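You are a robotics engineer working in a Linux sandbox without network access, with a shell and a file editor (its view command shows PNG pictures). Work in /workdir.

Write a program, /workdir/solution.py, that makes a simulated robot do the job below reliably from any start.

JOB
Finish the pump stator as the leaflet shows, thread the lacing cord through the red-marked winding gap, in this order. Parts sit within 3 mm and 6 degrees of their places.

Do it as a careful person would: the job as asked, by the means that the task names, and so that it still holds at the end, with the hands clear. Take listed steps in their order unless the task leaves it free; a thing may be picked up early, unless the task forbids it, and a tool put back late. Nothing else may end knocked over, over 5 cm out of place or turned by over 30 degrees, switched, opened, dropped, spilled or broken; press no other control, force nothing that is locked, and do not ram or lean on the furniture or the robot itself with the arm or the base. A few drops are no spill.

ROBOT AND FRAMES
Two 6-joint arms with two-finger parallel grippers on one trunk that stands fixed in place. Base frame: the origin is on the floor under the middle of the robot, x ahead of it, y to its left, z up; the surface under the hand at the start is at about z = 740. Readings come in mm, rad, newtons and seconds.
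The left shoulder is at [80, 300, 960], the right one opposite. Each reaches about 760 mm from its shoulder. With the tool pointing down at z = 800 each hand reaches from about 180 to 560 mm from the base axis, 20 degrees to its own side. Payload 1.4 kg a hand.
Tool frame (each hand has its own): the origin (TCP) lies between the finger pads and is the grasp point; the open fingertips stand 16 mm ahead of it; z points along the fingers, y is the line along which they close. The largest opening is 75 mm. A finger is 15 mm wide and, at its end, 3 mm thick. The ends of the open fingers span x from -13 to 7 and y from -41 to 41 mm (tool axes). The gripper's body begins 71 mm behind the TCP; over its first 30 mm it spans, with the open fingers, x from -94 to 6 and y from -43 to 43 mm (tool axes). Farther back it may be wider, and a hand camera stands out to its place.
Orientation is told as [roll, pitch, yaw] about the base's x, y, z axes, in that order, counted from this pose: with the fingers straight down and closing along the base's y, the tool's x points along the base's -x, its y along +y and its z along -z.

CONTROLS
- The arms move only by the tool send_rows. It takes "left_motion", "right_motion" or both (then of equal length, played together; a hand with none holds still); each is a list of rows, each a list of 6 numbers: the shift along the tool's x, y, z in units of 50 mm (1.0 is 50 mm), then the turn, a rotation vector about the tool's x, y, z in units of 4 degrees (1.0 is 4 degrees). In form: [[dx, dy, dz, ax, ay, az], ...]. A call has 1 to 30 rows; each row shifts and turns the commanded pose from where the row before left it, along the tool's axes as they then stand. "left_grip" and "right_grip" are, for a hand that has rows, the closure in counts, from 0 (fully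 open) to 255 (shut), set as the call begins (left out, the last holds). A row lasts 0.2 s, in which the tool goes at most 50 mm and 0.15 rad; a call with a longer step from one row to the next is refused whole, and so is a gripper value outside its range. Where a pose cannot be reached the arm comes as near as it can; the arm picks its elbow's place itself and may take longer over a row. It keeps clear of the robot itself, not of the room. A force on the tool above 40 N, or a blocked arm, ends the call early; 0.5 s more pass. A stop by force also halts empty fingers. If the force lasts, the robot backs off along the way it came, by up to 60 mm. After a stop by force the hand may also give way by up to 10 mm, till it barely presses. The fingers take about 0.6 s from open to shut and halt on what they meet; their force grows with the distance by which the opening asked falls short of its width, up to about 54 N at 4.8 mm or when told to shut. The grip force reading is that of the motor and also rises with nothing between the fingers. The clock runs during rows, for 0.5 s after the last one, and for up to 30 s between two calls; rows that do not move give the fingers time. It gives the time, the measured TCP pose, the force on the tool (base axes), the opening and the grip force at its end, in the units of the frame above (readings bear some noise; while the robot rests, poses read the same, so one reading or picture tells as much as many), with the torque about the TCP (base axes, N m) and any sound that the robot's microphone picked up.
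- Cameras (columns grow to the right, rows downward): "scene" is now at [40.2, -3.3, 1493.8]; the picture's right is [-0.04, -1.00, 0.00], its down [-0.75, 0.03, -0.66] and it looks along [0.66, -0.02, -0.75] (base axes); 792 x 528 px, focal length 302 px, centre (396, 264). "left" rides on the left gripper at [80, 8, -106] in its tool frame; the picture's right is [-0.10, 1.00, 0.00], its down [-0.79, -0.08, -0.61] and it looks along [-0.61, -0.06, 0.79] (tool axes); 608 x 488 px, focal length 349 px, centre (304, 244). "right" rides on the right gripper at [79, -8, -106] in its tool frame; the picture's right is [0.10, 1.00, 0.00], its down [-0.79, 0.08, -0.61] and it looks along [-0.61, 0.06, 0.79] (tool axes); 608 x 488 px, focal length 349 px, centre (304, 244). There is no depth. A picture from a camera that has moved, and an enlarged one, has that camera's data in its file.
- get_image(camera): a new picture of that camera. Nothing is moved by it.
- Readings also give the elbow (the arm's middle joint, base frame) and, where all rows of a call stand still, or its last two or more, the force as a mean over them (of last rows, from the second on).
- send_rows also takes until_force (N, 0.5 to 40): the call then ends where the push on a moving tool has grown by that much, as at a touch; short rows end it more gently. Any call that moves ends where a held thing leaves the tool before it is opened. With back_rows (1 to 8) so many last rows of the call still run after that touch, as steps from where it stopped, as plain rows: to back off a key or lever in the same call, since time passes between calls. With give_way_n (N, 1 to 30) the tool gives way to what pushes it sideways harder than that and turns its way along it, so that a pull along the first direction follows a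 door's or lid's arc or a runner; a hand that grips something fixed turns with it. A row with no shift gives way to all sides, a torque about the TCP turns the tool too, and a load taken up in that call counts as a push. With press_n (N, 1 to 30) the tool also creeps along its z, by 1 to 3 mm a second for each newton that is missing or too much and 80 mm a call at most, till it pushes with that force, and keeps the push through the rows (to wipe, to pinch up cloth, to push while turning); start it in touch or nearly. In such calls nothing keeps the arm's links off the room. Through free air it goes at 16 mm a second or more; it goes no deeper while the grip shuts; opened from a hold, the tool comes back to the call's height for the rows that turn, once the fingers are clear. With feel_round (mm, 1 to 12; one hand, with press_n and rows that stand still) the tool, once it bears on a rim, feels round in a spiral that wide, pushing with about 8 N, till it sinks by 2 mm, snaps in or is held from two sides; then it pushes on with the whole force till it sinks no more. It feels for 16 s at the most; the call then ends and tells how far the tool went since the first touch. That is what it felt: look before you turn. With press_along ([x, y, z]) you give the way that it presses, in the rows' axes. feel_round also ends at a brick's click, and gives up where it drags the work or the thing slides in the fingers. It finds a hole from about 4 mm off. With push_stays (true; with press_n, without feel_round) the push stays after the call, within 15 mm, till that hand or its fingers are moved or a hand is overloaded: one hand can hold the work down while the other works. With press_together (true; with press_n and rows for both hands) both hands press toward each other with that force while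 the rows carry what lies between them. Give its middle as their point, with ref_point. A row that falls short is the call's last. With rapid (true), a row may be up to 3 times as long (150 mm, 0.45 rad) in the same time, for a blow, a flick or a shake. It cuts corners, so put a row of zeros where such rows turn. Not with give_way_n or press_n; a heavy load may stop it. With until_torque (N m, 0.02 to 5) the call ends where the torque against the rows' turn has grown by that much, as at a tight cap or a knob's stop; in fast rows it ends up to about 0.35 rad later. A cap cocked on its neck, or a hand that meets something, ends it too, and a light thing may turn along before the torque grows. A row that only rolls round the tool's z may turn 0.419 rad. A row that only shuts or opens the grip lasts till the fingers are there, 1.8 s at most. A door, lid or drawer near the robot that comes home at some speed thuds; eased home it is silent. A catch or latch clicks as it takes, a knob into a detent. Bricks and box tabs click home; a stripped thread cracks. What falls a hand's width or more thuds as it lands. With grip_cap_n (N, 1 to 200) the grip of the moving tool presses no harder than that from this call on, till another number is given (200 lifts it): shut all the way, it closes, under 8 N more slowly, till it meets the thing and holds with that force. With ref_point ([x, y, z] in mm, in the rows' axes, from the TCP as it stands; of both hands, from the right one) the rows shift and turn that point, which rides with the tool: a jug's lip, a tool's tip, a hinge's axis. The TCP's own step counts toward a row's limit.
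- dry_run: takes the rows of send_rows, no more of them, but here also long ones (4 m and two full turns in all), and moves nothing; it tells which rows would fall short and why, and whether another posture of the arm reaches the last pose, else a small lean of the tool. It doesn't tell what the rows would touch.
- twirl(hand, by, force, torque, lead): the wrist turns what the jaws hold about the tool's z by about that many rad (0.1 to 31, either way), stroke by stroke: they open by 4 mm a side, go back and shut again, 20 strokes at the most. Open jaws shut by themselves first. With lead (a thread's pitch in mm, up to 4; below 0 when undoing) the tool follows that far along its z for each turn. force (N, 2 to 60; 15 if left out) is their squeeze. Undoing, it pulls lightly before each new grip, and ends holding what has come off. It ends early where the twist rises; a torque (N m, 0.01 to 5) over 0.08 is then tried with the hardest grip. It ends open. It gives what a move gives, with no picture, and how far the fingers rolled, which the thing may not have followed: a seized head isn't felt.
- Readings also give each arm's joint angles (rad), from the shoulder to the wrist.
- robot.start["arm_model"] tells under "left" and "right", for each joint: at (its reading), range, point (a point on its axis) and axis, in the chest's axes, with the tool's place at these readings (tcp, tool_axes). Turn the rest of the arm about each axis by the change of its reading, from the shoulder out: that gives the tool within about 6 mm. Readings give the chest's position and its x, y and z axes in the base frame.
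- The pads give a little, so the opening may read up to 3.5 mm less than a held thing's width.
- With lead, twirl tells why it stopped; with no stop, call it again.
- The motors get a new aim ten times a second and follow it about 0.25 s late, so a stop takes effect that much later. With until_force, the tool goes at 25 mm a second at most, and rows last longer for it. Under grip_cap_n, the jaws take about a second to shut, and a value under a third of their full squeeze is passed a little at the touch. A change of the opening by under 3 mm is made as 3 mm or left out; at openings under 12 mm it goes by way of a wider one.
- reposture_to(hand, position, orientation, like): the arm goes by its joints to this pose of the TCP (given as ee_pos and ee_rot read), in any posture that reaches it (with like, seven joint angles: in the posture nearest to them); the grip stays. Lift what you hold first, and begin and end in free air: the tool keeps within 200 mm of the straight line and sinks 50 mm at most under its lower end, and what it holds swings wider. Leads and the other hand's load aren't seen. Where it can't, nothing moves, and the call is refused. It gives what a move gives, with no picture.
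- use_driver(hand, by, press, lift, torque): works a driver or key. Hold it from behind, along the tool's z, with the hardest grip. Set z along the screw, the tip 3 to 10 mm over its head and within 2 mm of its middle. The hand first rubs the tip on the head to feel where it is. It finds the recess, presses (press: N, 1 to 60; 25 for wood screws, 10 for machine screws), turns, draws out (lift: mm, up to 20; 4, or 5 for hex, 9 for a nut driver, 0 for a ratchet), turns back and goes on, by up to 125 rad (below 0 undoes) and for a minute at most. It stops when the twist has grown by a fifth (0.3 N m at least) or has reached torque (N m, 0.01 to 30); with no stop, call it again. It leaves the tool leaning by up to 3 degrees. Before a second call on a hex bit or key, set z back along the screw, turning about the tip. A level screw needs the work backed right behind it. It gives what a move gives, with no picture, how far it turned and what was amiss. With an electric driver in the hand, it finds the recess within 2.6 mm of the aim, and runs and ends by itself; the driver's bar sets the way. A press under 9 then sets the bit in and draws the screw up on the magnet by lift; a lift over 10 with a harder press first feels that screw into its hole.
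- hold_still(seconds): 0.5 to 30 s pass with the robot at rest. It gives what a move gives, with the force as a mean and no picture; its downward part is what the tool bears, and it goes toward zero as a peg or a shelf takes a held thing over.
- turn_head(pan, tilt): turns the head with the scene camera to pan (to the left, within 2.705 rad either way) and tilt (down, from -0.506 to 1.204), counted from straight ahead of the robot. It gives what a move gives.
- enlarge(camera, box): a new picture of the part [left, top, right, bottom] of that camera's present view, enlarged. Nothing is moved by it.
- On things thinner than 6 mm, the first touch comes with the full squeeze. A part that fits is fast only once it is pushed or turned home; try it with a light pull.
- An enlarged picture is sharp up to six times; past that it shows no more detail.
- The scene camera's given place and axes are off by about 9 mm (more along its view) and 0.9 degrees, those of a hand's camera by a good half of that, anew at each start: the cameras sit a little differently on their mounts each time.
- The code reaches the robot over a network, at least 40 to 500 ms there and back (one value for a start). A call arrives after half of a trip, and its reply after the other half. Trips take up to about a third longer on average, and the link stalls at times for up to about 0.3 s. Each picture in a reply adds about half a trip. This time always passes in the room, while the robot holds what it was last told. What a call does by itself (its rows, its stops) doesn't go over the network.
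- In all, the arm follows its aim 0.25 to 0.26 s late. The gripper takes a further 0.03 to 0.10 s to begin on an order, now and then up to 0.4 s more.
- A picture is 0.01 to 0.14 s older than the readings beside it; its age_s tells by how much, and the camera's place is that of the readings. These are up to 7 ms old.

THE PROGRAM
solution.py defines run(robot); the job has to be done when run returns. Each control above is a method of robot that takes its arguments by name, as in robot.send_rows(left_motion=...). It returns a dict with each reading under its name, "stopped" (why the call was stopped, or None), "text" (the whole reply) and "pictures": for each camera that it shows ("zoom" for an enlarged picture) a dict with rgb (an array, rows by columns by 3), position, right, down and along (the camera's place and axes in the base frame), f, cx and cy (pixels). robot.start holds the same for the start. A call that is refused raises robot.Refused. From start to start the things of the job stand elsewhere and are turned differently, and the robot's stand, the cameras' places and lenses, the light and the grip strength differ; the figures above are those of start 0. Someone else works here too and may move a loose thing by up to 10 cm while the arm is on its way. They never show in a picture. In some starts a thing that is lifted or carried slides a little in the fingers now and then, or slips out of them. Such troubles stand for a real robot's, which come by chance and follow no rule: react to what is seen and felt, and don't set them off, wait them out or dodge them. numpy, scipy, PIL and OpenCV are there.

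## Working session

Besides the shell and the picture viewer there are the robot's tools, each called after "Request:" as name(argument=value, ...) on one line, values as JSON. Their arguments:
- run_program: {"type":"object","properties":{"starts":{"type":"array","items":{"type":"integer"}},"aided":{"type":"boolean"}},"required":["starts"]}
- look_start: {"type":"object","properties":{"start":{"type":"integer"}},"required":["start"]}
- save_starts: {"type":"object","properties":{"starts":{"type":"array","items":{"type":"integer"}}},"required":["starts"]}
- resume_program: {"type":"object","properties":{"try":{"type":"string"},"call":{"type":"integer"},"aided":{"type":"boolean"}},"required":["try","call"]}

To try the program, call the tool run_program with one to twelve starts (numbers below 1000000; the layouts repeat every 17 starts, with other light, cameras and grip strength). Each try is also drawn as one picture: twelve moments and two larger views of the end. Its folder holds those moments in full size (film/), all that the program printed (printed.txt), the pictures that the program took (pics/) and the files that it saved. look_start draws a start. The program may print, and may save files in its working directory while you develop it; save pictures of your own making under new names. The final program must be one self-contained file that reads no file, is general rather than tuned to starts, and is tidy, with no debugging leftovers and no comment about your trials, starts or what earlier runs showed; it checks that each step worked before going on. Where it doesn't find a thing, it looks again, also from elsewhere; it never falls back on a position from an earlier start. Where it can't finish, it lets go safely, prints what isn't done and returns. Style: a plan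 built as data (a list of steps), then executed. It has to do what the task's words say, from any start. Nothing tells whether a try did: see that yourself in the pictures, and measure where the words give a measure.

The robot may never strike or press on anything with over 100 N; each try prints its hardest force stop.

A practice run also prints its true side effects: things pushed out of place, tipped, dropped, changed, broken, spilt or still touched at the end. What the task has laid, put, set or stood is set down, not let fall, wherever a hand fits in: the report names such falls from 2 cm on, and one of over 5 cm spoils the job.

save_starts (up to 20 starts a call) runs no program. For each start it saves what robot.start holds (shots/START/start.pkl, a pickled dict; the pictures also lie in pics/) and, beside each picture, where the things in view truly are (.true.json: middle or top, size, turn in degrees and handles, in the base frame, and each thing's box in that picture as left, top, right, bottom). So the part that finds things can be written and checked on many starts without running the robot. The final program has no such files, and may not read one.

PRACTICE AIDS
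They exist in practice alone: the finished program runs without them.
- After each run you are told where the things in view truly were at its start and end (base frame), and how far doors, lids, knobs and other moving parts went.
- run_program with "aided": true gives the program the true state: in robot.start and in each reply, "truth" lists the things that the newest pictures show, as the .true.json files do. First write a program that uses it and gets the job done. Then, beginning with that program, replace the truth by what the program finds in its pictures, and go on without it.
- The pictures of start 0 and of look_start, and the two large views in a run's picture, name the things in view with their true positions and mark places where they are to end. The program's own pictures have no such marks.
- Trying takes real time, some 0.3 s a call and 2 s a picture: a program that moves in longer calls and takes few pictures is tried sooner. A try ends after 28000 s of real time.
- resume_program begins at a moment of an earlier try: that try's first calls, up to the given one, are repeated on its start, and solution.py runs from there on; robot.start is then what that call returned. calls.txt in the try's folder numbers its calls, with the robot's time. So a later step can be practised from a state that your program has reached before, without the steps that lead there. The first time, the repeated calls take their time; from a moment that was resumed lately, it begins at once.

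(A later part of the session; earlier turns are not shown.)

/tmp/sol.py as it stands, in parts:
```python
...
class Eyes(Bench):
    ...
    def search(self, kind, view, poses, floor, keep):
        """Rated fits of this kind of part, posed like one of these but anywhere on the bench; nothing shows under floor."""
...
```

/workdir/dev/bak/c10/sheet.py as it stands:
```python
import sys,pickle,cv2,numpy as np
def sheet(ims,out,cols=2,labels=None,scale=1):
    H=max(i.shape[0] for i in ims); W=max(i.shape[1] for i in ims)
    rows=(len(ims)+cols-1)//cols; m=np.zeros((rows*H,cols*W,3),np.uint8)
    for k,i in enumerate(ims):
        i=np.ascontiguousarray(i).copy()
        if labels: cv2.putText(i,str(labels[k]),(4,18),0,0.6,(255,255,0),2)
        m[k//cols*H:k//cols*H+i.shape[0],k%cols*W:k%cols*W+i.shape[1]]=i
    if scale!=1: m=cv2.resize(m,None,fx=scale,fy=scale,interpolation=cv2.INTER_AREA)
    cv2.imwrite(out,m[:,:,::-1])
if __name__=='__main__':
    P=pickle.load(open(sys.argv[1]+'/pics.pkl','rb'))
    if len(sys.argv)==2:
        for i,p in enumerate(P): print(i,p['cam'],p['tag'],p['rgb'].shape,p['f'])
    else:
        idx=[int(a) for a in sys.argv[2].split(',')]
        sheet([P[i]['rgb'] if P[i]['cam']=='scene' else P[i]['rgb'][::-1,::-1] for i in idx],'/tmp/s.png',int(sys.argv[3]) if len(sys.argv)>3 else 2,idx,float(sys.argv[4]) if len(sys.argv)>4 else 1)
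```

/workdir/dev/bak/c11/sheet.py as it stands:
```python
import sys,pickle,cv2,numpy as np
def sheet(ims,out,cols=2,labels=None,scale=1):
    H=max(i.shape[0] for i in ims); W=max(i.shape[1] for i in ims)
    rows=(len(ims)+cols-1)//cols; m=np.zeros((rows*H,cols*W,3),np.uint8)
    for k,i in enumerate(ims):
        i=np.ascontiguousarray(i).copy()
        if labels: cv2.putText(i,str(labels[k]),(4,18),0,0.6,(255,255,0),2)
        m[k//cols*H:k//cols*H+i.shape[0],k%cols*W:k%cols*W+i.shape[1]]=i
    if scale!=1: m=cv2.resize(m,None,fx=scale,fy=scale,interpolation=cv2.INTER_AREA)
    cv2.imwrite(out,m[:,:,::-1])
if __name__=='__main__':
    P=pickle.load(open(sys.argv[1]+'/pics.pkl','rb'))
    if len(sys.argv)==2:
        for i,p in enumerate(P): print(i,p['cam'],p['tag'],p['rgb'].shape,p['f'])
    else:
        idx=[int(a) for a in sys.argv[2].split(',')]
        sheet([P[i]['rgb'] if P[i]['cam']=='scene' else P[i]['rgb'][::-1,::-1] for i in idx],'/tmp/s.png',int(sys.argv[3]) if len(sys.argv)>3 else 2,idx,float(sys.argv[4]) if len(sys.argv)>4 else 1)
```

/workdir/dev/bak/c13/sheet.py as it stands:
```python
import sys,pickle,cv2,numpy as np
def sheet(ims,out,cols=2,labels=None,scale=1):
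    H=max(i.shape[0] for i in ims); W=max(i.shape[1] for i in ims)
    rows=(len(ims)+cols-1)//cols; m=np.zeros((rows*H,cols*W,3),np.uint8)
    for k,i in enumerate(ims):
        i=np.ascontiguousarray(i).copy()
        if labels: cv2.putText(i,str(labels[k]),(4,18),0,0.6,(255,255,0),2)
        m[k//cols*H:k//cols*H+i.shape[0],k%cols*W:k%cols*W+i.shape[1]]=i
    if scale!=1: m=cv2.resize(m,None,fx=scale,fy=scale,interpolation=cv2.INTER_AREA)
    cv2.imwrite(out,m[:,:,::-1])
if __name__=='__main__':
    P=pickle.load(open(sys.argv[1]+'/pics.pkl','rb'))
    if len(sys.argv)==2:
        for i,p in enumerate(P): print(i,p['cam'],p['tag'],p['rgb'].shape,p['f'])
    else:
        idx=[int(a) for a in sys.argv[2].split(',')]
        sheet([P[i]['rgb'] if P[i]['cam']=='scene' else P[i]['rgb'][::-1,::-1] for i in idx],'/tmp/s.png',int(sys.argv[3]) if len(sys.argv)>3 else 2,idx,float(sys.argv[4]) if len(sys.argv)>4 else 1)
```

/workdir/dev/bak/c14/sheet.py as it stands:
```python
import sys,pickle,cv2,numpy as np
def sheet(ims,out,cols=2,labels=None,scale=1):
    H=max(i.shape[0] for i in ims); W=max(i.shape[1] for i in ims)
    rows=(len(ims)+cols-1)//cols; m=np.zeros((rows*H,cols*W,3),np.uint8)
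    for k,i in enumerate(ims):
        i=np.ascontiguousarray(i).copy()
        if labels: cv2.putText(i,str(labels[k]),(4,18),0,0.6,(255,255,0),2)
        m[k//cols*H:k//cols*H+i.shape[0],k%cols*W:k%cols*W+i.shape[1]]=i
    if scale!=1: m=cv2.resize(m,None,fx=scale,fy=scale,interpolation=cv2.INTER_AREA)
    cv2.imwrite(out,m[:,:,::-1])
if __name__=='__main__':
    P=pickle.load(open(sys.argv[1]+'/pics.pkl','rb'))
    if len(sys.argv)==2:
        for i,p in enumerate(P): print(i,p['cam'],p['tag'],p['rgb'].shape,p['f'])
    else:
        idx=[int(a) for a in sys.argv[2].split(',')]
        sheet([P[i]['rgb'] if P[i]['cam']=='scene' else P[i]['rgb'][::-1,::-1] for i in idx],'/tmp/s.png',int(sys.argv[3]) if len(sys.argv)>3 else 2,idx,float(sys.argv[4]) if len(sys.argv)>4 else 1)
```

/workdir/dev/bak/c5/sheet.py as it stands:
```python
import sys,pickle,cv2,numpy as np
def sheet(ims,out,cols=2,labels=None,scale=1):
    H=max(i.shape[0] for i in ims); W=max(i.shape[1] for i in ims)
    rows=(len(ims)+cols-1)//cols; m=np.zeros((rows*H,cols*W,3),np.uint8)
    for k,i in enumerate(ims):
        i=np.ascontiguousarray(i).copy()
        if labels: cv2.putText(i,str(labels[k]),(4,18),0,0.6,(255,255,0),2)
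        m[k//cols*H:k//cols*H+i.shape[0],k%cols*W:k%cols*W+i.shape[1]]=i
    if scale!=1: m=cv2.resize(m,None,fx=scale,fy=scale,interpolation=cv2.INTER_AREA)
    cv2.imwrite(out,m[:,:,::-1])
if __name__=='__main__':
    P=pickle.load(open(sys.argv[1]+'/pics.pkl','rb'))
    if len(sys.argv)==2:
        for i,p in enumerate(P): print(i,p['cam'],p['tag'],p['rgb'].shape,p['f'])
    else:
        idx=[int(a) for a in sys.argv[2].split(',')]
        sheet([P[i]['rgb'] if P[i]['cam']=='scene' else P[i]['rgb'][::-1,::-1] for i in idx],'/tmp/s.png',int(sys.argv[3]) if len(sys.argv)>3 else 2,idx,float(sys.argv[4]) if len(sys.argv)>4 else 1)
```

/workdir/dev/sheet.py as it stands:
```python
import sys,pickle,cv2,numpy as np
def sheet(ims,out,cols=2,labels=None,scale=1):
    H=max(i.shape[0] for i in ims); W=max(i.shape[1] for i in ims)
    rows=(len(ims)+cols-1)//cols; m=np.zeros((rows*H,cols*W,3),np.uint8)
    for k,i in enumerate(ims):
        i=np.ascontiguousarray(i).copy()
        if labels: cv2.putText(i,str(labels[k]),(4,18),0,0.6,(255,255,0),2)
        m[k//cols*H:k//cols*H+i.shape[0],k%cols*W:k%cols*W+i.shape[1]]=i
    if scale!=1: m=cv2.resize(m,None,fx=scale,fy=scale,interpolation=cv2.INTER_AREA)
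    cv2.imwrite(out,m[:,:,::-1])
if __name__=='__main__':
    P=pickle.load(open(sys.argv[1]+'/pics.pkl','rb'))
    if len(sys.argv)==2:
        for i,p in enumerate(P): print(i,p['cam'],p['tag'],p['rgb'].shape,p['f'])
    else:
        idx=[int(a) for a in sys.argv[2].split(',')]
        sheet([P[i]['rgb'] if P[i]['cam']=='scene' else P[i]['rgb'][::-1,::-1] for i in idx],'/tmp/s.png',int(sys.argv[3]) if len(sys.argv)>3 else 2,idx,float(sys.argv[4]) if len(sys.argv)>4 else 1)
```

Request:
run_program(starts=[187,188,189,190,191,193,194,195,197,198,201,202], aided=true)

```text
start 187: the program ran to its end; ended at 1472 s after 812 calls; force stops 0; side effects: none; picture: runs/049_start187/film.png
truly, at the start (base frame, mm): slot wedge middle [546.0, 365.0, 779.0], turned -90.0 degrees; slot wedge middle [546.0, 329.0, 779.0], turned -90.0 degrees; slot wedge middle [546.0, 293.0, 779.0], turned -90.0 degrees; slot wedge middle [546.0, 257.0, 779.0], turned -90.0 degrees; slot wedge middle [546.0, 221.0, 779.0], turned -90.0 degrees; slot wedge middle [546.0, 185.0, 779.0], turned -90.0 degrees; phase separator middle [525.0, -200.0, 766.0], turned -90.0 degrees; phase separator middle [525.0, -248.0, 766.0], turned -90.0 degrees; phase separator middle [525.0, -296.0, 766.0], turned -90.0 degrees; blue lead sleeve middle [525.0, -345.0, 782.0], turned -90.0 degrees; lacing cord middle [500.0, -54.0, 772.0]; red-marked winding gap top [554.0, 4.0, 843.0], turned -45.0 degrees; lacing bodkin middle [517.0, -105.0, 755.0], turned -91.0 degrees; yellow patch lead middle [500.0, 549.0, 743.0]; blue patch lead middle [600.0, 549.0, 743.0]; blue plug middle [626.0, 660.0, 746.0], turned 0.0 degrees
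truly, at the end (base frame, mm): slot wedge middle [632.0, 20.0, 813.0], turned -124.0 degrees; slot wedge middle [632.0, 70.0, 813.0], turned -57.0 degrees; slot wedge middle [620.0, 8.0, 813.0], turned -146.0 degrees; slot wedge middle [620.0, 83.0, 813.0], turned -35.0 degrees; slot wedge middle [639.0, 37.0, 813.0], turned -101.0 degrees; slot wedge middle [639.0, 54.0, 813.0], turned -79.0 degrees; phase separator middle [650.0, 66.0, 867.0], turned -69.0 degrees; phase separator middle [618.0, -10.0, 868.0], turned -157.0 degrees; phase separator middle [650.0, 23.0, 868.0], turned -112.0 degrees; red lead sleeve middle [620.0, 106.0, 896.0], turned -78.0 degrees; yellow lead sleeve middle [595.0, 111.0, 896.0], turned -60.0 degrees; blue lead sleeve middle [569.0, 105.0, 896.0], turned -53.0 degrees; lacing cord middle [523.0, 27.0, 823.0]; red-marked winding gap top [554.0, 4.0, 843.0], turned -45.0 degrees; yellow patch lead middle [500.0, 549.0, 743.0]; yellow plug middle [474.0, 660.0, 746.0], turned 0.0 degrees

start 188: the program ran to its end; ended at 1517 s after 760 calls; force stops 0; side effects: none; picture: runs/049_start188/film.png
truly, at the start (base frame, mm): slot wedge middle [496.0, 365.0, 779.0], turned -90.0 degrees; slot wedge middle [496.0, 329.0, 779.0], turned -90.0 degrees; slot wedge middle [496.0, 293.0, 779.0], turned -90.0 degrees; slot wedge middle [496.0, 257.0, 779.0], turned -90.0 degrees; slot wedge middle [496.0, 221.0, 779.0], turned -90.0 degrees; slot wedge middle [496.0, 185.0, 779.0], turned -90.0 degrees; phase separator middle [475.0, -200.0, 766.0], turned -90.0 degrees; phase separator middle [475.0, -248.0, 766.0], turned -90.0 degrees; phase separator middle [475.0, -296.0, 766.0], turned -90.0 degrees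; red lead sleeve middle [475.0, -382.0, 782.0], turned -90.0 degrees; yellow lead sleeve middle [475.0, -419.0, 782.0], turned -90.0 degrees; blue lead sleeve middle [475.0, -345.0, 782.0], turned -90.0 degrees; lacing cord middle [454.0, -55.0, 772.0]; red-marked winding gap top [504.0, 4.0, 843.0], turned -45.0 degrees; lacing bodkin middle [488.0, -113.0, 746.0], turned -91.0 degrees; yellow patch lead middle [450.0, 549.0, 743.0]
truly, at the end (base frame, mm): slot wedge middle [589.0, 36.0, 813.0], turned -101.0 degrees; slot wedge middle [589.0, 54.0, 813.0], turned -79.0 degrees; slot wedge middle [569.0, 8.0, 813.0], turned -144.0 degrees; slot wedge middle [582.0, 70.0, 813.0], turned -57.0 degrees; slot wedge middle [582.0, 20.0, 813.0], turned -121.0 degrees; slot wedge middle [570.0, 82.0, 813.0], turned -32.0 degrees; phase separator middle [601.0, 67.0, 868.0], turned -68.0 degrees; phase separator middle [599.0, 22.0, 867.0], turned -113.0 degrees; phase separator middle [568.0, -10.0, 868.0], turned -155.0 degrees; red lead sleeve middle [571.0, 106.0, 896.0], turned -74.0 degrees; yellow lead sleeve middle [545.0, 112.0, 896.0], turned 28.0 degrees; blue lead sleeve middle [519.0, 106.0, 896.0], turned -37.0 degrees; lacing cord middle [472.0, 27.0, 824.0]; red-marked winding gap top [504.0, 4.0, 843.0], turned -45.0 degrees; yellow patch lead middle [450.0, 549.0, 743.0]; yellow plug middle [424.0, 660.0, 746.0], turned 0.0 degrees

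start 189: the program ran to its end; ended at 1320 s after 762 calls; force stops 0; side effects: none; picture: runs/049_start189/film.png
truly, at the start (base frame, mm): slot wedge middle [496.0, 315.0, 779.0], turned -90.0 degrees; slot wedge middle [496.0, 279.0, 779.0], turned -90.0 degrees; slot wedge middle [496.0, 243.0, 779.0], turned -90.0 degrees; slot wedge middle [496.0, 207.0, 779.0], turned -90.0 degrees; slot wedge middle [496.0, 171.0, 779.0], turned -90.0 degrees; slot wedge middle [496.0, 135.0, 779.0], turned -90.0 degrees; phase separator middle [475.0, -250.0, 766.0], turned -90.0 degrees; phase separator middle [475.0, -298.0, 766.0], turned -90.0 degrees; phase separator middle [475.0, -346.0, 766.0], turned -90.0 degrees; red lead sleeve middle [475.0, -432.0, 782.0], turned -90.0 degrees; yellow lead sleeve middle [475.0, -469.0, 782.0], turned -90.0 degrees; blue lead sleeve middle [475.0, -395.0, 782.0], turned -90.0 degrees; lacing cord middle [453.0, -103.0, 772.0]; red-marked winding gap top [504.0, -46.0, 843.0], turned -45.0 degrees; lacing bodkin middle [481.0, -153.0, 755.0], turned -86.0 degrees; yellow patch lead middle [450.0, 499.0, 743.0]
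truly, at the end (base frame, mm): slot wedge middle [570.0, -42.0, 813.0], turned -144.0 degrees; slot wedge middle [589.0, 4.0, 813.0], turned -80.0 degrees; slot wedge middle [582.0, -29.0, 813.0], turned -124.0 degrees; slot wedge middle [589.0, -14.0, 813.0], turned -103.0 degrees; slot wedge middle [582.0, 20.0, 813.0], turned -58.0 degrees; slot wedge middle [570.0, 32.0, 813.0], turned -34.0 degrees; phase separator middle [600.0, 17.0, 868.0], turned -68.0 degrees; phase separator middle [601.0, -28.0, 867.0], turned -113.0 degrees; phase separator middle [567.0, -60.0, 868.0], turned -158.0 degrees; red lead sleeve middle [570.0, 56.0, 896.0], turned -51.0 degrees; yellow lead sleeve middle [546.0, 61.0, 896.0], turned -32.0 degrees; blue lead sleeve middle [520.0, 56.0, 896.0], turned 18.0 degrees; lacing cord middle [472.0, -16.0, 824.0]; red-marked winding gap top [504.0, -46.0, 843.0], turned -45.0 degrees; yellow patch lead middle [450.0, 499.0, 743.0]; yellow plug middle [424.0, 610.0, 746.0], turned 0.0 degrees

start 190: the program ran to its end; ended at 1754 s after 877 calls; force stops 0; side effects: none; picture: runs/049_start190/film.png
truly, at the start (base frame, mm): slot wedge middle [546.0, 315.0, 779.0], turned -90.0 degrees; slot wedge middle [546.0, 279.0, 779.0], turned -90.0 degrees; slot wedge middle [546.0, 243.0, 779.0], turned -90.0 degrees; slot wedge middle [546.0, 207.0, 779.0], turned -90.0 degrees; slot wedge middle [546.0, 171.0, 779.0], turned -90.0 degrees; slot wedge middle [546.0, 135.0, 779.0], turned -90.0 degrees; phase separator middle [525.0, -250.0, 766.0], turned -90.0 degrees; phase separator middle [525.0, -298.0, 766.0], turned -90.0 degrees; phase separator middle [525.0, -346.0, 766.0], turned -90.0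 degrees; red lead sleeve middle [525.0, -432.0, 782.0], turned -90.0 degrees; yellow lead sleeve middle [525.0, -469.0, 782.0], turned -90.0 degrees; lacing cord middle [503.0, -104.0, 772.0]; red-marked winding gap top [554.0, -46.0, 843.0], turned -45.0 degrees; lacing bodkin middle [539.0, -152.0, 746.0], turned -94.0 degrees; yellow patch lead middle [500.0, 499.0, 743.0]; blue patch lead middle [600.0, 499.0, 743.0]
truly, at the end (base frame, mm): slot wedge middle [632.0, 20.0, 813.0], turned -56.0 degrees; slot wedge middle [639.0, -14.0, 813.0], turned -102.0 degrees; slot wedge middle [620.0, -42.0, 813.0], turned -145.0 degrees; slot wedge middle [639.0, 4.0, 813.0], turned -77.0 degrees; slot wedge middle [632.0, -30.0, 813.0], turned -124.0 degrees; slot wedge middle [620.0, 32.0, 813.0], turned -35.0 degrees; phase separator middle [650.0, 17.0, 867.0], turned -68.0 degrees; phase separator middle [618.0, -61.0, 867.0], turned -157.0 degrees; phase separator middle [651.0, -28.0, 868.0], turned -112.0 degrees; red lead sleeve middle [621.0, 55.0, 896.0], turned -54.0 degrees; yellow lead sleeve middle [595.0, 62.0, 896.0], turned -57.0 degrees; blue lead sleeve middle [571.0, 56.0, 896.0], turned -53.0 degrees; lacing cord middle [519.0, -12.0, 823.0]; red-marked winding gap top [554.0, -46.0, 843.0], turned -45.0 degrees; yellow patch lead middle [500.0, 499.0, 743.0]; yellow plug middle [474.0, 610.0, 746.0], turned 0.0 degrees

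start 191: the program ran to its end; ended at 1185 s after 688 calls; force stops 0; side effects: none; picture: runs/049_start191/film.png
truly, at the start (base frame, mm): slot wedge middle [496.0, 365.0, 779.0], turned -90.0 degrees; slot wedge middle [496.0, 329.0, 779.0], turned -90.0 degrees; slot wedge middle [496.0, 293.0, 779.0], turned -90.0 degrees; slot wedge middle [496.0, 257.0, 779.0], turned -90.0 degrees; slot wedge middle [496.0, 221.0, 779.0], turned -90.0 degrees; slot wedge middle [496.0, 185.0, 779.0], turned -90.0 degrees; phase separator middle [475.0, -200.0, 766.0], turned -90.0 degrees; phase separator middle [475.0, -248.0, 766.0], turned -90.0 degrees; phase separator middle [475.0, -296.0, 766.0], turned -90.0 degrees; red lead sleeve middle [475.0, -382.0, 782.0], turned -90.0 degrees; yellow lead sleeve middle [475.0, -419.0, 782.0], turned -90.0 degrees; blue lead sleeve middle [475.0, -345.0, 782.0], turned -90.0 degrees; lacing cord middle [453.0, -54.0, 772.0]; red-marked winding gap top [504.0, 4.0, 843.0], turned -45.0 degrees; lacing bodkin middle [479.0, -106.0, 755.0], turned -87.0 degrees; yellow patch lead middle [450.0, 549.0, 743.0]
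truly, at the end (base frame, mm): slot wedge middle [582.0, 20.0, 813.0], turned -126.0 degrees; slot wedge middle [589.0, 53.0, 813.0], turned -79.0 degrees; slot wedge middle [570.0, 8.0, 813.0], turned -146.0 degrees; slot wedge middle [582.0, 70.0, 813.0], turned -56.0 degrees; slot wedge middle [589.0, 36.0, 813.0], turned -102.0 degrees; slot wedge middle [570.0, 82.0, 813.0], turned -35.0 degrees; phase separator middle [600.0, 67.0, 868.0], turned -66.0 degrees; phase separator middle [599.0, 22.0, 868.0], turned -113.0 degrees; phase separator middle [569.0, -9.0, 868.0], turned -155.0 degrees; red lead sleeve middle [569.0, 106.0, 896.0], turned -69.0 degrees; yellow lead sleeve middle [546.0, 111.0, 896.0], turned 37.0 degrees; blue lead sleeve middle [520.0, 107.0, 896.0], turned -52.0 degrees; lacing cord middle [473.0, 26.0, 823.0]; red-marked winding gap top [504.0, 4.0, 843.0], turned -45.0 degrees; yellow patch lead middle [450.0, 549.0, 743.0]; yellow plug middle [476.0, 660.0, 746.0], turned 0.0 degrees

start 193: the program ran to its end; ended at 1394 s after 775 calls; force stops 0; side effects: none; picture: runs/049_start193/film.png
truly, at the start (base frame, mm): slot wedge middle [496.0, 415.0, 779.0], turned -90.0 degrees; slot wedge middle [496.0, 379.0, 779.0], turned -90.0 degrees; slot wedge middle [496.0, 343.0, 779.0], turned -90.0 degrees; slot wedge middle [496.0, 307.0, 779.0], turned -90.0 degrees; slot wedge middle [496.0, 271.0, 779.0], turned -90.0 degrees; slot wedge middle [496.0, 235.0, 779.0], turned -90.0 degrees; phase separator middle [475.0, -150.0, 766.0], turned -90.0 degrees; phase separator middle [475.0, -198.0, 766.0], turned -90.0 degrees; phase separator middle [475.0, -246.0, 766.0], turned -90.0 degrees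; red lead sleeve middle [475.0, -332.0, 782.0], turned -90.0 degrees; yellow lead sleeve middle [475.0, -369.0, 782.0], turned -90.0 degrees; blue lead sleeve middle [475.0, -295.0, 782.0], turned -90.0 degrees; lacing cord middle [451.0, -5.0, 772.0]; red-marked winding gap top [504.0, 54.0, 843.0], turned -45.0 degrees; yellow patch lead middle [450.0, 599.0, 743.0]; yellow plug middle [424.0, 710.0, 746.0], turned 0.0 degrees
truly, at the end (base frame, mm): slot wedge middle [589.0, 104.0, 813.0], turned -79.0 degrees; slot wedge middle [582.0, 120.0, 813.0], turned -54.0 degrees; slot wedge middle [570.0, 58.0, 813.0], turned -147.0 degrees; slot wedge middle [570.0, 132.0, 813.0], turned -33.0 degrees; slot wedge middle [582.0, 70.0, 813.0], turned -125.0 degrees; slot wedge middle [589.0, 87.0, 813.0], turned -101.0 degrees; phase separator middle [600.0, 116.0, 868.0], turned -68.0 degrees; phase separator middle [600.0, 72.0, 868.0], turned -112.0 degrees; phase separator middle [568.0, 41.0, 868.0], turned -157.0 degrees; red lead sleeve middle [571.0, 156.0, 896.0], turned -78.0 degrees; yellow lead sleeve middle [545.0, 162.0, 896.0], turned -56.0 degrees; blue lead sleeve middle [520.0, 155.0, 896.0], turned 24.0 degrees; lacing cord middle [474.0, 76.0, 823.0]; red-marked winding gap top [504.0, 54.0, 843.0], turned -45.0 degrees; yellow patch lead middle [450.0, 599.0, 743.0]; yellow plug middle [424.0, 710.0, 746.0], turned 0.0 degrees

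start 194: the program ran to its end; ended at 1354 s after 749 calls; force stops 0; side effects: none; picture: runs/049_start194/film.png
truly, at the start (base frame, mm): slot wedge middle [446.0, 465.0, 779.0], turned -90.0 degrees; slot wedge middle [446.0, 429.0, 779.0], turned -90.0 degrees; slot wedge middle [446.0, 393.0, 779.0], turned -90.0 degrees; slot wedge middle [446.0, 357.0, 779.0], turned -90.0 degrees; slot wedge middle [446.0, 321.0, 779.0], turned -90.0 degrees; slot wedge middle [446.0, 285.0, 779.0], turned -90.0 degrees; phase separator middle [425.0, -100.0, 766.0], turned -90.0 degrees; phase separator middle [425.0, -148.0, 766.0], turned -90.0 degrees; phase separator middle [425.0, -196.0, 766.0], turned -90.0 degrees; red lead sleeve middle [425.0, -282.0, 782.0], turned -90.0 degrees; yellow lead sleeve middle [425.0, -319.0, 782.0], turned -90.0 degrees; blue lead sleeve middle [425.0, -245.0, 782.0], turned -90.0 degrees; lacing cord middle [400.0, 45.0, 773.0]; red-marked winding gap top [454.0, 104.0, 843.0], turned -45.0 degrees; lacing bodkin middle [419.0, -19.0, 755.0], turned -89.0 degrees; pump stator leaflet middle [764.0, 241.0, 873.0], turned -82.0 degrees
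truly, at the end (base frame, mm): slot wedge middle [532.0, 170.0, 813.0], turned -56.0 degrees; slot wedge middle [520.0, 182.0, 813.0], turned -34.0 degrees; slot wedge middle [539.0, 154.0, 813.0], turned -81.0 degrees; slot wedge middle [539.0, 136.0, 813.0], turned -102.0 degrees; slot wedge middle [532.0, 120.0, 813.0], turned -123.0 degrees; slot wedge middle [520.0, 108.0, 813.0], turned -147.0 degrees; phase separator middle [550.0, 168.0, 867.0], turned -68.0 degrees; phase separator middle [550.0, 122.0, 868.0], turned -114.0 degrees; phase separator middle [519.0, 90.0, 868.0], turned -155.0 degrees; red lead sleeve middle [521.0, 206.0, 896.0], turned 12.0 degrees; yellow lead sleeve middle [495.0, 211.0, 896.0], turned -76.0 degrees; blue lead sleeve middle [470.0, 206.0, 896.0], turned -32.0 degrees; lacing cord middle [418.0, 128.0, 822.0]; red-marked winding gap top [454.0, 104.0, 843.0], turned -45.0 degrees; yellow patch lead middle [400.0, 649.0, 743.0]; lacing bodkin middle [378.0, 218.0, 741.0], turned -119.0 degrees

start 195: the program ran to its end; ended at 1307 s after 757 calls; force stops 0; side effects: none; picture: runs/049_start195/film.png
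truly, at the start (base frame, mm): slot wedge middle [546.0, 315.0, 779.0], turned -90.0 degrees; slot wedge middle [546.0, 279.0, 779.0], turned -90.0 degrees; slot wedge middle [546.0, 243.0, 779.0], turned -90.0 degrees; slot wedge middle [546.0, 207.0, 779.0], turned -90.0 degrees; slot wedge middle [546.0, 171.0, 779.0], turned -90.0 degrees; slot wedge middle [546.0, 135.0, 779.0], turned -90.0 degrees; phase separator middle [525.0, -250.0, 766.0], turned -90.0 degrees; phase separator middle [525.0, -298.0, 766.0], turned -90.0 degrees; phase separator middle [525.0, -346.0, 766.0], turned -90.0 degrees; red lead sleeve middle [525.0, -432.0, 782.0], turned -90.0 degrees; yellow lead sleeve middle [525.0, -469.0, 782.0], turned -90.0 degrees; blue lead sleeve middle [525.0, -395.0, 782.0], turned -90.0 degrees; lacing cord middle [501.0, -105.0, 772.0]; red-marked winding gap top [554.0, -46.0, 843.0], turned -45.0 degrees; yellow patch lead middle [500.0, 499.0, 743.0]; blue patch lead middle [600.0, 499.0, 743.0]
truly, at the end (base frame, mm): slot wedge middle [632.0, -30.0, 813.0], turned -123.0 degrees; slot wedge middle [639.0, 4.0, 813.0], turned -79.0 degrees; slot wedge middle [620.0, -43.0, 813.0], turned -146.0 degrees; slot wedge middle [639.0, -14.0, 813.0], turned -99.0 degrees; slot wedge middle [632.0, 20.0, 813.0], turned -58.0 degrees; slot wedge middle [620.0, 32.0, 813.0], turned -33.0 degrees; phase separator middle [650.0, 16.0, 868.0], turned -69.0 degrees; phase separator middle [650.0, -26.0, 868.0], turned -113.0 degrees; phase separator middle [619.0, -59.0, 868.0], turned -156.0 degrees; red lead sleeve middle [621.0, 56.0, 896.0], turned -51.0 degrees; yellow lead sleeve middle [595.0, 61.0, 896.0], turned 54.0 degrees; blue lead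 sleeve middle [570.0, 55.0, 896.0], turned 23.0 degrees; lacing cord middle [523.0, -15.0, 824.0]; red-marked winding gap top [554.0, -46.0, 843.0], turned -45.0 degrees; yellow patch lead middle [500.0, 499.0, 743.0]; yellow plug middle [474.0, 610.0, 746.0], turned 0.0 degrees

start 197: the program ran to its end; ended at 1365 s after 733 calls; force stops 0; side effects: none; picture: runs/049_start197/film.png
truly, at the start (base frame, mm): slot wedge middle [496.0, 265.0, 779.0], turned -90.0 degrees; slot wedge middle [496.0, 229.0, 779.0], turned -90.0 degrees; slot wedge middle [496.0, 193.0, 779.0], turned -90.0 degrees; slot wedge middle [496.0, 157.0, 779.0], turned -90.0 degrees; slot wedge middle [496.0, 121.0, 779.0], turned -90.0 degrees; slot wedge middle [496.0, 85.0, 779.0], turned -90.0 degrees; phase separator middle [475.0, -300.0, 766.0], turned -90.0 degrees; phase separator middle [475.0, -348.0, 766.0], turned -90.0 degrees; phase separator middle [475.0, -396.0, 766.0], turned -90.0 degrees; red lead sleeve middle [475.0, -482.0, 782.0], turned -90.0 degrees; yellow lead sleeve middle [475.0, -519.0, 782.0], turned -90.0 degrees; blue lead sleeve middle [475.0, -445.0, 782.0], turned -90.0 degrees; lacing cord middle [451.0, -154.0, 772.0]; red-marked winding gap top [504.0, -96.0, 843.0], turned -45.0 degrees; lacing bodkin middle [475.0, -207.0, 755.0], turned -91.0 degrees; yellow patch lead middle [450.0, 449.0, 743.0]
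truly, at the end (base frame, mm): slot wedge middle [570.0, -92.0, 813.0], turned -146.0 degrees; slot wedge middle [589.0, -64.0, 813.0], turned -100.0 degrees; slot wedge middle [582.0, -80.0, 813.0], turned -125.0 degrees; slot wedge middle [589.0, -46.0, 813.0], turned -81.0 degrees; slot wedge middle [582.0, -30.0, 813.0], turned -58.0 degrees; slot wedge middle [570.0, -18.0, 813.0], turned -34.0 degrees; phase separator middle [601.0, -34.0, 868.0], turned -68.0 degrees; phase separator middle [599.0, -78.0, 868.0], turned -112.0 degrees; phase separator middle [568.0, -109.0, 868.0], turned -157.0 degrees; red lead sleeve middle [571.0, 6.0, 896.0], turned 37.0 degrees; yellow lead sleeve middle [545.0, 11.0, 896.0], turned 60.0 degrees; blue lead sleeve middle [520.0, 6.0, 896.0], turned 7.0 degrees; lacing cord middle [473.0, -68.0, 823.0]; red-marked winding gap top [504.0, -96.0, 843.0], turned -45.0 degrees; yellow patch lead middle [450.0, 449.0, 743.0]; yellow plug middle [424.0, 560.0, 746.0], turned 0.0 degrees

start 198: the program ran to its end; ended at 1264 s after 728 calls; force stops 0; side effects: none; picture: runs/049_start198/film.png
truly, at the start (base frame, mm): slot wedge middle [546.0, 265.0, 779.0], turned -90.0 degrees; slot wedge middle [546.0, 229.0, 779.0], turned -90.0 degrees; slot wedge middle [546.0, 193.0, 779.0], turned -90.0 degrees; slot wedge middle [546.0, 157.0, 779.0], turned -90.0 degrees; slot wedge middle [546.0, 121.0, 779.0], turned -90.0 degrees; slot wedge middle [546.0, 85.0, 779.0], turned -90.0 degrees; phase separator middle [525.0, -300.0, 766.0], turned -90.0 degrees; phase separator middle [525.0, -348.0, 766.0], turned -90.0 degrees; phase separator middle [525.0, -396.0, 766.0], turned -90.0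 degrees; red lead sleeve middle [525.0, -482.0, 782.0], turned -90.0 degrees; yellow lead sleeve middle [525.0, -519.0, 782.0], turned -90.0 degrees; blue lead sleeve middle [525.0, -445.0, 782.0], turned -90.0 degrees; lacing cord middle [502.0, -154.0, 772.0]; red-marked winding gap top [554.0, -96.0, 843.0], turned -45.0 degrees; yellow patch lead middle [500.0, 449.0, 743.0]; blue patch lead middle [600.0, 449.0, 743.0]
truly, at the end (base frame, mm): slot wedge middle [639.0, -63.0, 813.0], turned -101.0 degrees; slot wedge middle [620.0, -93.0, 813.0], turned -144.0 degrees; slot wedge middle [632.0, -79.0, 813.0], turned -124.0 degrees; slot wedge middle [639.0, -47.0, 813.0], turned -77.0 degrees; slot wedge middle [632.0, -30.0, 813.0], turned -56.0 degrees; slot wedge middle [620.0, -18.0, 813.0], turned -34.0 degrees; phase separator middle [650.0, -33.0, 867.0], turned -68.0 degrees; phase separator middle [649.0, -79.0, 868.0], turned -114.0 degrees; phase separator middle [617.0, -111.0, 868.0], turned -158.0 degrees; red lead sleeve middle [620.0, 7.0, 896.0], turned -51.0 degrees; yellow lead sleeve middle [595.0, 12.0, 896.0], turned -30.0 degrees; blue lead sleeve middle [569.0, 6.0, 896.0], turned 39.0 degrees; lacing cord middle [523.0, -66.0, 824.0]; red-marked winding gap top [554.0, -96.0, 843.0], turned -45.0 degrees; yellow plug middle [474.0, 560.0, 746.0], turned 0.0 degrees; yellow patch lead middle [500.0, 449.0, 743.0]

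start 201: the program ran to its end; ended at 1793 s after 861 calls; force stops 0; side effects: none; picture: runs/049_start201/film.png
truly, at the start (base frame, mm): slot wedge middle [546.0, 315.0, 779.0], turned -90.0 degrees; slot wedge middle [546.0, 279.0, 779.0], turned -90.0 degrees; slot wedge middle [546.0, 243.0, 779.0], turned -90.0 degrees; slot wedge middle [546.0, 207.0, 779.0], turned -90.0 degrees; slot wedge middle [546.0, 171.0, 779.0], turned -90.0 degrees; slot wedge middle [546.0, 135.0, 779.0], turned -90.0 degrees; phase separator middle [525.0, -250.0, 766.0], turned -90.0 degrees; phase separator middle [525.0, -298.0, 766.0], turned -90.0 degrees; phase separator middle [525.0, -346.0, 766.0], turned -90.0 degrees; red lead sleeve middle [525.0, -432.0, 782.0], turned -90.0 degrees; yellow lead sleeve middle [525.0, -469.0, 782.0], turned -90.0 degrees; lacing cord middle [503.0, -103.0, 772.0]; red-marked winding gap top [554.0, -46.0, 843.0], turned -45.0 degrees; lacing bodkin middle [533.0, -153.0, 755.0], turned -92.0 degrees; yellow patch lead middle [500.0, 499.0, 743.0]; blue patch lead middle [600.0, 499.0, 743.0]
truly, at the end (base frame, mm): slot wedge middle [620.0, -42.0, 813.0], turned -151.0 degrees; slot wedge middle [632.0, -30.0, 813.0], turned -126.0 degrees; slot wedge middle [639.0, -13.0, 813.0], turned -101.0 degrees; slot wedge middle [639.0, 4.0, 813.0], turned -79.0 degrees; slot wedge middle [632.0, 20.0, 813.0], turned -56.0 degrees; slot wedge middle [620.0, 32.0, 813.0], turned -34.0 degrees; phase separator middle [651.0, 17.0, 868.0], turned -68.0 degrees; phase separator middle [618.0, -59.0, 868.0], turned -157.0 degrees; phase separator middle [649.0, -28.0, 868.0], turned -113.0 degrees; red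 lead sleeve middle [620.0, 56.0, 896.0], turned -53.0 degrees; yellow lead sleeve middle [595.0, 61.0, 896.0], turned -29.0 degrees; blue lead sleeve middle [570.0, 56.0, 896.0], turned 26.0 degrees; lacing cord middle [520.0, -16.0, 822.0]; red-marked winding gap top [554.0, -46.0, 843.0], turned -45.0 degrees; yellow patch lead middle [500.0, 499.0, 743.0]; yellow plug middle [474.0, 610.0, 746.0], turned 0.0 degrees

start 202: the program ran to its end; ended at 1576 s after 733 calls; force stops 0; side effects: none; picture: runs/049_start202/film.png
truly, at the start (base frame, mm): slot wedge middle [496.0, 365.0, 779.0], turned -90.0 degrees; slot wedge middle [496.0, 329.0, 779.0], turned -90.0 degrees; slot wedge middle [496.0, 293.0, 779.0], turned -90.0 degrees; slot wedge middle [496.0, 257.0, 779.0], turned -90.0 degrees; slot wedge middle [496.0, 221.0, 779.0], turned -90.0 degrees; slot wedge middle [496.0, 185.0, 779.0], turned -90.0 degrees; phase separator middle [475.0, -200.0, 766.0], turned -90.0 degrees; phase separator middle [475.0, -248.0, 766.0], turned -90.0 degrees; phase separator middle [475.0, -296.0, 766.0], turned -90.0 degrees; red lead sleeve middle [475.0, -382.0, 782.0], turned -90.0 degrees; yellow lead sleeve middle [475.0, -419.0, 782.0], turned -90.0 degrees; blue lead sleeve middle [475.0, -345.0, 782.0], turned -90.0 degrees; lacing cord middle [451.0, -55.0, 773.0]; red-marked winding gap top [504.0, 4.0, 843.0], turned -45.0 degrees; lacing bodkin middle [473.0, -118.0, 754.0], turned -88.0 degrees; yellow patch lead middle [450.0, 549.0, 743.0]
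truly, at the end (base frame, mm): slot wedge middle [589.0, 36.0, 813.0], turned -101.0 degrees; slot wedge middle [589.0, 54.0, 813.0], turned -77.0 degrees; slot wedge middle [570.0, 8.0, 813.0], turned -146.0 degrees; slot wedge middle [582.0, 70.0, 813.0], turned -57.0 degrees; slot wedge middle [582.0, 20.0, 813.0], turned -124.0 degrees; slot wedge middle [570.0, 82.0, 813.0], turned -34.0 degrees; phase separator middle [600.0, 67.0, 867.0], turned -68.0 degrees; phase separator middle [600.0, 23.0, 868.0], turned -113.0 degrees; phase separator middle [567.0, -10.0, 868.0], turned -158.0 degrees; red lead sleeve middle [570.0, 106.0, 896.0], turned -71.0 degrees; yellow lead sleeve middle [545.0, 111.0, 896.0], turned -31.0 degrees; blue lead sleeve middle [520.0, 107.0, 896.0], turned -56.0 degrees; lacing cord middle [470.0, 35.0, 823.0]; red-marked winding gap top [504.0, 4.0, 843.0], turned -45.0 degrees; yellow patch lead middle [450.0, 549.0, 743.0]; yellow plug middle [424.0, 660.0, 746.0], turned 0.0 degrees
```

```bash
cd /workdir; rm -rf runs/049*/pics; mkdir -p /tmp/held; for d in runs/049*; do mv $d/held /tmp/held/${d##*start}; done; du -sh /tmp/held runs; grep "TROUBLE\|SLID\|GAVE\|STOPPED\|ENTRY False\|RELEASE False\|TEXT" runs/049*/log.txt | cut -c14-150; cat > /tmp/st.py <<'E'
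import glob,re,collections,numpy as np,sys
np.set_printoptions(precision=1,suppress=True,linewidth=200)
out=collections.defaultdict(list)
vec=lambda s:np.array(s.split(),float)
for f in sorted(glob.glob('/workdir/runs/049*/log.txt')):
    first=False
    for l in open(f):
        m=re.search(r'closing (\w+) \[(.*?)\]',l)
        if m: ho=m[1]; b=vec(m[2]); pend=True
        m=re.search(r'closed [\d.]+ \[(.*?)\]',l)
        if m and pend: a=vec(m[1]); first=True; pend=False
        m=re.search(r' held ([a-z ]+) ([\d.]+) (\d+) \[(.*?)\] (.*)',l)
        if m and first:
            first=False; out[m[1].split()[-1],ho].append((np.hypot(*(a-b)[[0,2]]),(a-b)[[0,2,4]],vec(m[4])[[0,1,2,4]],float(m[2]),f.split('/')[3][-3:],m[5]))
for k,v in out.items():
    print(k,len(v),np.percentile([a[0] for a in v],[50,75,90,100]).round(1))
    for a in sorted(v,key=lambda a:-a[0])[:5]: print('    ',*a[1:])
    for a in sorted(v,key=lambda a:a[3])[:2]: print('  low ',*a[1:])
E
python3 /tmp/st.py
```

```text
1.9G	/tmp/held
2.6G	runs
t188/log.txt: 1377 c507 t987 SLID 
t188/log.txt: 1427 c516 t1008 SLID by watcher 
t188/log.txt: 1477 c538 t1039 ENTRY False -1.18 [-0.26  1.27  0.  ] 
t189/log.txt: 1137 c456 t786 ENTRY False -1.48 [0.83 0.09 0.  ] 
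t189/log.txt: 1454 c580 t971 ENTRY False -0.78 [0.77 0.12 0.  ] 
t190/log.txt: 2164 c745 t1480 TROUBLE the fingers missed the lacing bodkin Traceback (most recent call last):
t191/log.txt: 1247 c517 t862 ENTRY False -1.19 [1.01 0.04 0.  ] 
t194/log.txt: 1147 c436 t788 ENTRY False -0.78 [0.6  0.72 0.  ] 
t194/log.txt: 1497 c559 t993 ENTRY False 0.10 [ 0.25 -1.31  0.  ] 
t194/log.txt: 1563 c580 t1022 ENTRY False 0.18 [ 1.19 -0.15  0.  ] 
t197/log.txt: 1286 c518 t945 ENTRY False -1.07 [0.77 0.64 0.  ] 
t201/log.txt: 1338 c482 t1020 ENTRY False -0.63 [1.69 3.02 0.  ] 
('wedge', 'False') 72 [0.4 0.9 1.4 3.9]
     [-3.7 -1.4 -0. ] [ 1.3  0.8  0.4 -0.8] 0.75 198 [ov52]
     [-2.   0.6 -0.4] [-0.5 -0.5  0.3  0.3] 0.99 188 [ov55]
     [-1.3  1.  -0.2] [ 0.6 -0.4  0.9 -0.3] 0.99 188 [ov101]
     [-1.5  0.7 -0.4] [-0.1 -0.6  0.8  0.1] 0.99 188 [ov86]
     [-1.3  0.7 -0.3] [ 0.8 -0.2  0.1 -0.4] 1.0 194 [ov29]
  low  [-3.7 -1.4 -0. ] [ 1.3  0.8  0.4 -0.8] 0.75 198 [ov52]
  low  [-0.3  0.2  0. ] [-1.1 -0.1  0.5  0.7] 0.96 193 [ov71]
('wedge', 'True') 10 [0.2 0.3 0.6 0.8]
     [ 0.7  0.4 -0.1] [-0.  -0.2 -0.2 -0.4] 0.96 190 [ov41]
     [ 0.2 -0.5 -0. ] [ 0.   0.  -0.2 -0.1] 0.39 201 [ov39]
     [ 0.2  0.1 -0.1] [-0.1 -0.1 -0.2 -0.2] 0.88 187 [ov18]
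     [ 0.2  0.2 -0. ] [1.3 0.1 0.4 0. ] 0.98 190 [ov45]
     [-0.2  0.1 -0. ] [ 0.1 -0.  -0.   0.2] 0.94 193 [ov22]
  low  [ 0.2 -0.5 -0. ] [ 0.   0.  -0.2 -0.1] 0.39 201 [ov39]
  low  [0.2 0.1 0. ] [-0.  -0.1  0.7 -0.3] 0.62 193 [ov18]
('separator', 'False') 36 [0.7 1.  1.2 2.6]
     [-1.5 -2.1  0.4] [ 0.6  0.7  0.7 -0.5] 0.25 188 [ov206]
     [-1.4 -0.9 -0.3] [-0.7  0.4  0.6  0.7] 0.62 201 [ov249]
     [-0.9  1.1  0. ] [-0.3 -0.2 -0.5  0.2] 0.33 202 [ov207]
     [-1.2  0.4 -0.3] [ 0.1 -0.3 -0.1  0.1] 0.99 191 [ov114]
     [0.8 0.9 0. ] [-0.2  0.  -0.3  0.9] 0.94 198 [ov116]
  low  [-1.5 -2.1  0.4] [ 0.6  0.7  0.7 -0.5] 0.25 188 [ov206]
  low  [-0.9  1.1  0. ] [-0.3 -0.2 -0.5  0.2] 0.33 202 [ov207]
('separator', 'True') 10 [0.4 0.5 0.8 0.8]
     [ 0.7 -0.5 -0.2] [ 0.1 -0.1 -0.4  0.7] 0.93 190 [ov175]
     [ 0.7 -0.1  0.5] [ 0.3 -0.1  0.1  0. ] 1.0 195 [ov124]
     [ 0.4 -0.3  0.1] [-0.1 -0.3  0.4  0.9] 0.89 190 [ov130]
     [-0.2  0.4  0.3] [-0.2 -0.4 -0.9 -0.6] 0.59 187 [ov173]
     [-0.   0.4 -0. ] [ 0.3 -0.1 -0.1 -1.5] 0.97 190 [ov171]
  low  [-0.2  0.4  0.3] [-0.2 -0.4 -0.9 -0.6] 0.59 187 [ov173]
  low  [-0.3 -0.1 -0. ] [-1.1 -0.4 -0.4  1.3] 0.66 201 [ov203]
('sleeve', 'False') 36 [0.4 0.9 1.1 1.7]
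     [ 1.6 -0.4  0.5] [-1.1  0.5 -0.2  0.1] 1.0 201 [ov297]
     [-1.3  0.2 -0.3] [-1.1  0.1  0.5  0.7] 0.71 189 [ov266]
     [-0.2  1.3 -0.2] [-6.  -0.3  3.1  5.4] 0.7 188 [ov264]
     [0.8 0.8 0.3] [-0.3 -0.5 -0.1  0.2] 0.65 197 [ov240]
     [-1.1  0.2 -0.2] [ 0.8  0.1  0.5 -0.4] 0.72 188 [ov235]
  low  [0.8 0.8 0.3] [-0.3 -0.5 -0.1  0.2] 0.65 197 [ov240]
  low  [-0.2  1.3 -0.2] [-6.  -0.3  3.1  5.4] 0.7 188 [ov264]
('bodkin', 'False') 13 [0.4 0.6 1.  1.3]
     [-0.8 -1.   0. ] [ 0.1 -0.1 -0.  -0. ] 0.59 189 [ov375]
     [-0.8 -0.7  0.3] [ 0.9 -0.1 -0.2 -0.1] 0.71 187 [ov354]
     [-0.6  0.2  0.1] [-0.1  0.7 -0.2  0. ] 0.65 190 [ov379]
     [ 0.2  0.6 -0.1] [-0.1 -0.   0.  -0. ] 0.46 202 [ov345]
     [ 0.  -0.6  0. ] [ 0.3 -0.2 -0.1 -0.2] 0.67 191 [ov307]
  low  [ 0.2  0.6 -0.1] [-0.1 -0.   0.  -0. ] 0.46 202 [ov345]
  low  [-0.   0.2 -0.2] [ 0.4 -0.1 -0.1 -0.4] 0.52 190 [ov357]
```

```bash
cd /workdir; du -sh runs/049_start187/* | sort -h | tail -3; rm -rf runs/049*/cp; du -sh runs; grep -v "settle\|  lead\|route\|CHECKP" runs/049_start188/log.txt | awk '$2>="c495" && $2<="c540" && length($2)==4' | cut -c1-130; cd dev; cat > /tmp/z.py <<'E'
import cv2,sys
from sheet import sheet
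L=[a.split(':') for a in sys.argv[1:]]
sheet([cv2.imread(f'/workdir/runs/049_start{s}/ov/{int(k):03d}.jpg')[:,:,::-1] for s,k in L],'/tmp/s.png',3,sys.argv[1:])
E
./py /tmp/z.py 188:263 188:264 188:269 198:52 201:39 188:206
```

```text
2.6M	runs/049_start187/film
39M	runs/049_start187/ov
178M	runs/049_start187/cp
1.2G	runs
 1363 c498 t971   wide 0.34 -> 0.21 12 [-15.45   9.46   6.61   0.41   0.32   0.76] 
 1363 c498 t971 look right yellow sleeve 0.34 21 [15.35 -7.93 -5.31 -0.67  0.29 -1.96] [1.04 2.22 1.58] [ov263]
 1371 c504 t982 closing False [ 2.55 -1.62  1.41  0.46  0.53 -0.59] 
 1373 c505 t984 closed 5.20 [ 2.31 -8.68  2.66  1.42  0.28 -1.64] [-0.63 -1.2  -0.23] 
 1377 c507 t987   wide 0.70 43 [-6.02 -0.32  3.11 -0.22  5.37  0.15] 
 1377 c507 t987 SLID 
 1377 c507 t987 held yellow sleeve 0.70 43 [-6.02 -0.32  3.11 -0.22  5.37  0.15] [ov264]
 1384 c507 t987 chain 1.74 [('right', 40)] 3.00 
 1399 c508 t998 vantage left 0.33 41 [-189.04  184.39   97.9 ] 
 1404 c509 t998 stator right 0.95 41 [ 0.97  0.65 -0.57 -0.04 -0.17  0.19] [ov265]
 1407 c510 t998 stator left 0.78 214 [-0.03  0.05  0.05 -0.03  0.08  0.09] [ov266]
 1408 c510 t998 held yellow sleeve 0.77 48 [ 0.13 -0.81  0.05 -0.72 -0.1   0.28] [ov267]
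 1410 c510 t998   wide 0.02 0.05 -> 0.76 0.69 [-10.39 -18.1    3.99  -1.79   1.21   0.65] 
 1410 c510 t998 watched 0.02 1 [ 0.19  0.37 -0.15  0.06 -0.05 -0.03] [ov268]
 1420 c515 t1008 stator right 0.88 85 [-0.19  1.07  1.72  0.01 -0.05  0.03] [ov269]
 1422 c516 t1008 stator left 0.75 170 [ 0.24 -0.18 -0.13  0.04 -0.05  0.01] [ov270]
 1424 c516 t1008   wide 0.65 43 [ 7.2  -0.65  1.54 -0.59 -5.31  0.42] 
 1424 c516 t1008 held yellow sleeve 0.55 34 [ 0.36 -0.94  0.04 -0.9  -0.31  0.29] [ov271]
 1427 c516 t1008   wide 0.00 0.05 -> 0.95 0.78 [-10.   -17.09   5.47  -1.85   1.     0.36] 
 1427 c516 t1008 watched 0.95 55 [-10.   -17.09   5.47  -1.85   1.     0.36] [ov272]
 1427 c516 t1008 SLID by watcher 
 1439 c523 t1020 stator right 0.79 77 [-0.49 -0.87 -0.38  0.01 -0.06 -0.03] [ov273]
 1442 c524 t1020 stator left 0.71 166 [-0.07  0.02  0.01  0.01 -0.02 -0.06] [ov274]
 1442 c524 t1020 held yellow sleeve 0.88 65 [ 0.7   1.25 -0.43  1.3  -0.24  0.25] [ov275]
 1443 c524 t1020 watched 0.89 56 [-0.33 -0.49 -0.04  0.13 -0.04  0.06] [ov276]
 1443 c524 t1020 AT 3.53 [ 0.87 -1.09  0.  ] 
 1449 c526 t1024 stator right 0.85 83 [-0.28 -0.28 -0.02  0.   -0.02 -0.02] [ov277]
 1452 c527 t1024 stator left 0.74 175 [-0.12  0.06  0.07 -0.01 -0.03 -0.05] [ov278]
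 1452 c527 t1024 held yellow sleeve 0.82 61 [ 0.95  1.34 -0.32  1.41 -0.41  0.29] [ov279]
 1452 c527 t1024 watched 0.86 54 [-0.33 -0.42 -0.2   0.09 -0.06  0.04] [ov280]
 1452 c527 t1024 AT 4.21 [ 0.4  -0.59  0.  ] 
 1458 c529 t1028 stator right 0.85 81 [-0.16 -0.01 -0.42 -0.02 -0.01 -0.  ] [ov281]
 1461 c530 t1028 stator left 0.79 183 [ 0.03  0.   -0.03  0.03  0.01  0.02] [ov282]
 1461 c530 t1028 held yellow sleeve 0.88 65 [ 1.07  1.4  -0.32  1.49 -0.39  0.31] [ov283]
 1462 c530 t1028 watched 0.87 55 [-0.27 -0.29 -0.22  0.06 -0.05  0.03] [ov284]
 1462 c530 t1028 AT 4.80 [0.12 0.07 0.  ] 
 1474 c537 t1039 stator right 0.86 83 [ 0.59 -0.91 -0.61  0.01  0.02 -0.06] [ov285]
 1477 c538 t1039 stator left 0.74 173 [ 0.05  0.06 -0.03 -0.02  0.    0.01] [ov286]
 1477 c538 t1039 held yellow sleeve 0.91 67 [ 0.42  0.16  0.07  0.3  -0.18 -0.02] [ov287]
 1477 c538 t1039 watched 0.95 59 [-0.02  0.14 -0.22 -0.15  0.08 -0.02] [ov288]
 1477 c538 t1039 ENTRY False -1.18 [-0.26  1.27  0.  ] 
 1486 c539 t1044 vantage left 0.33 41 [-195.71  189.     90.28] 
```

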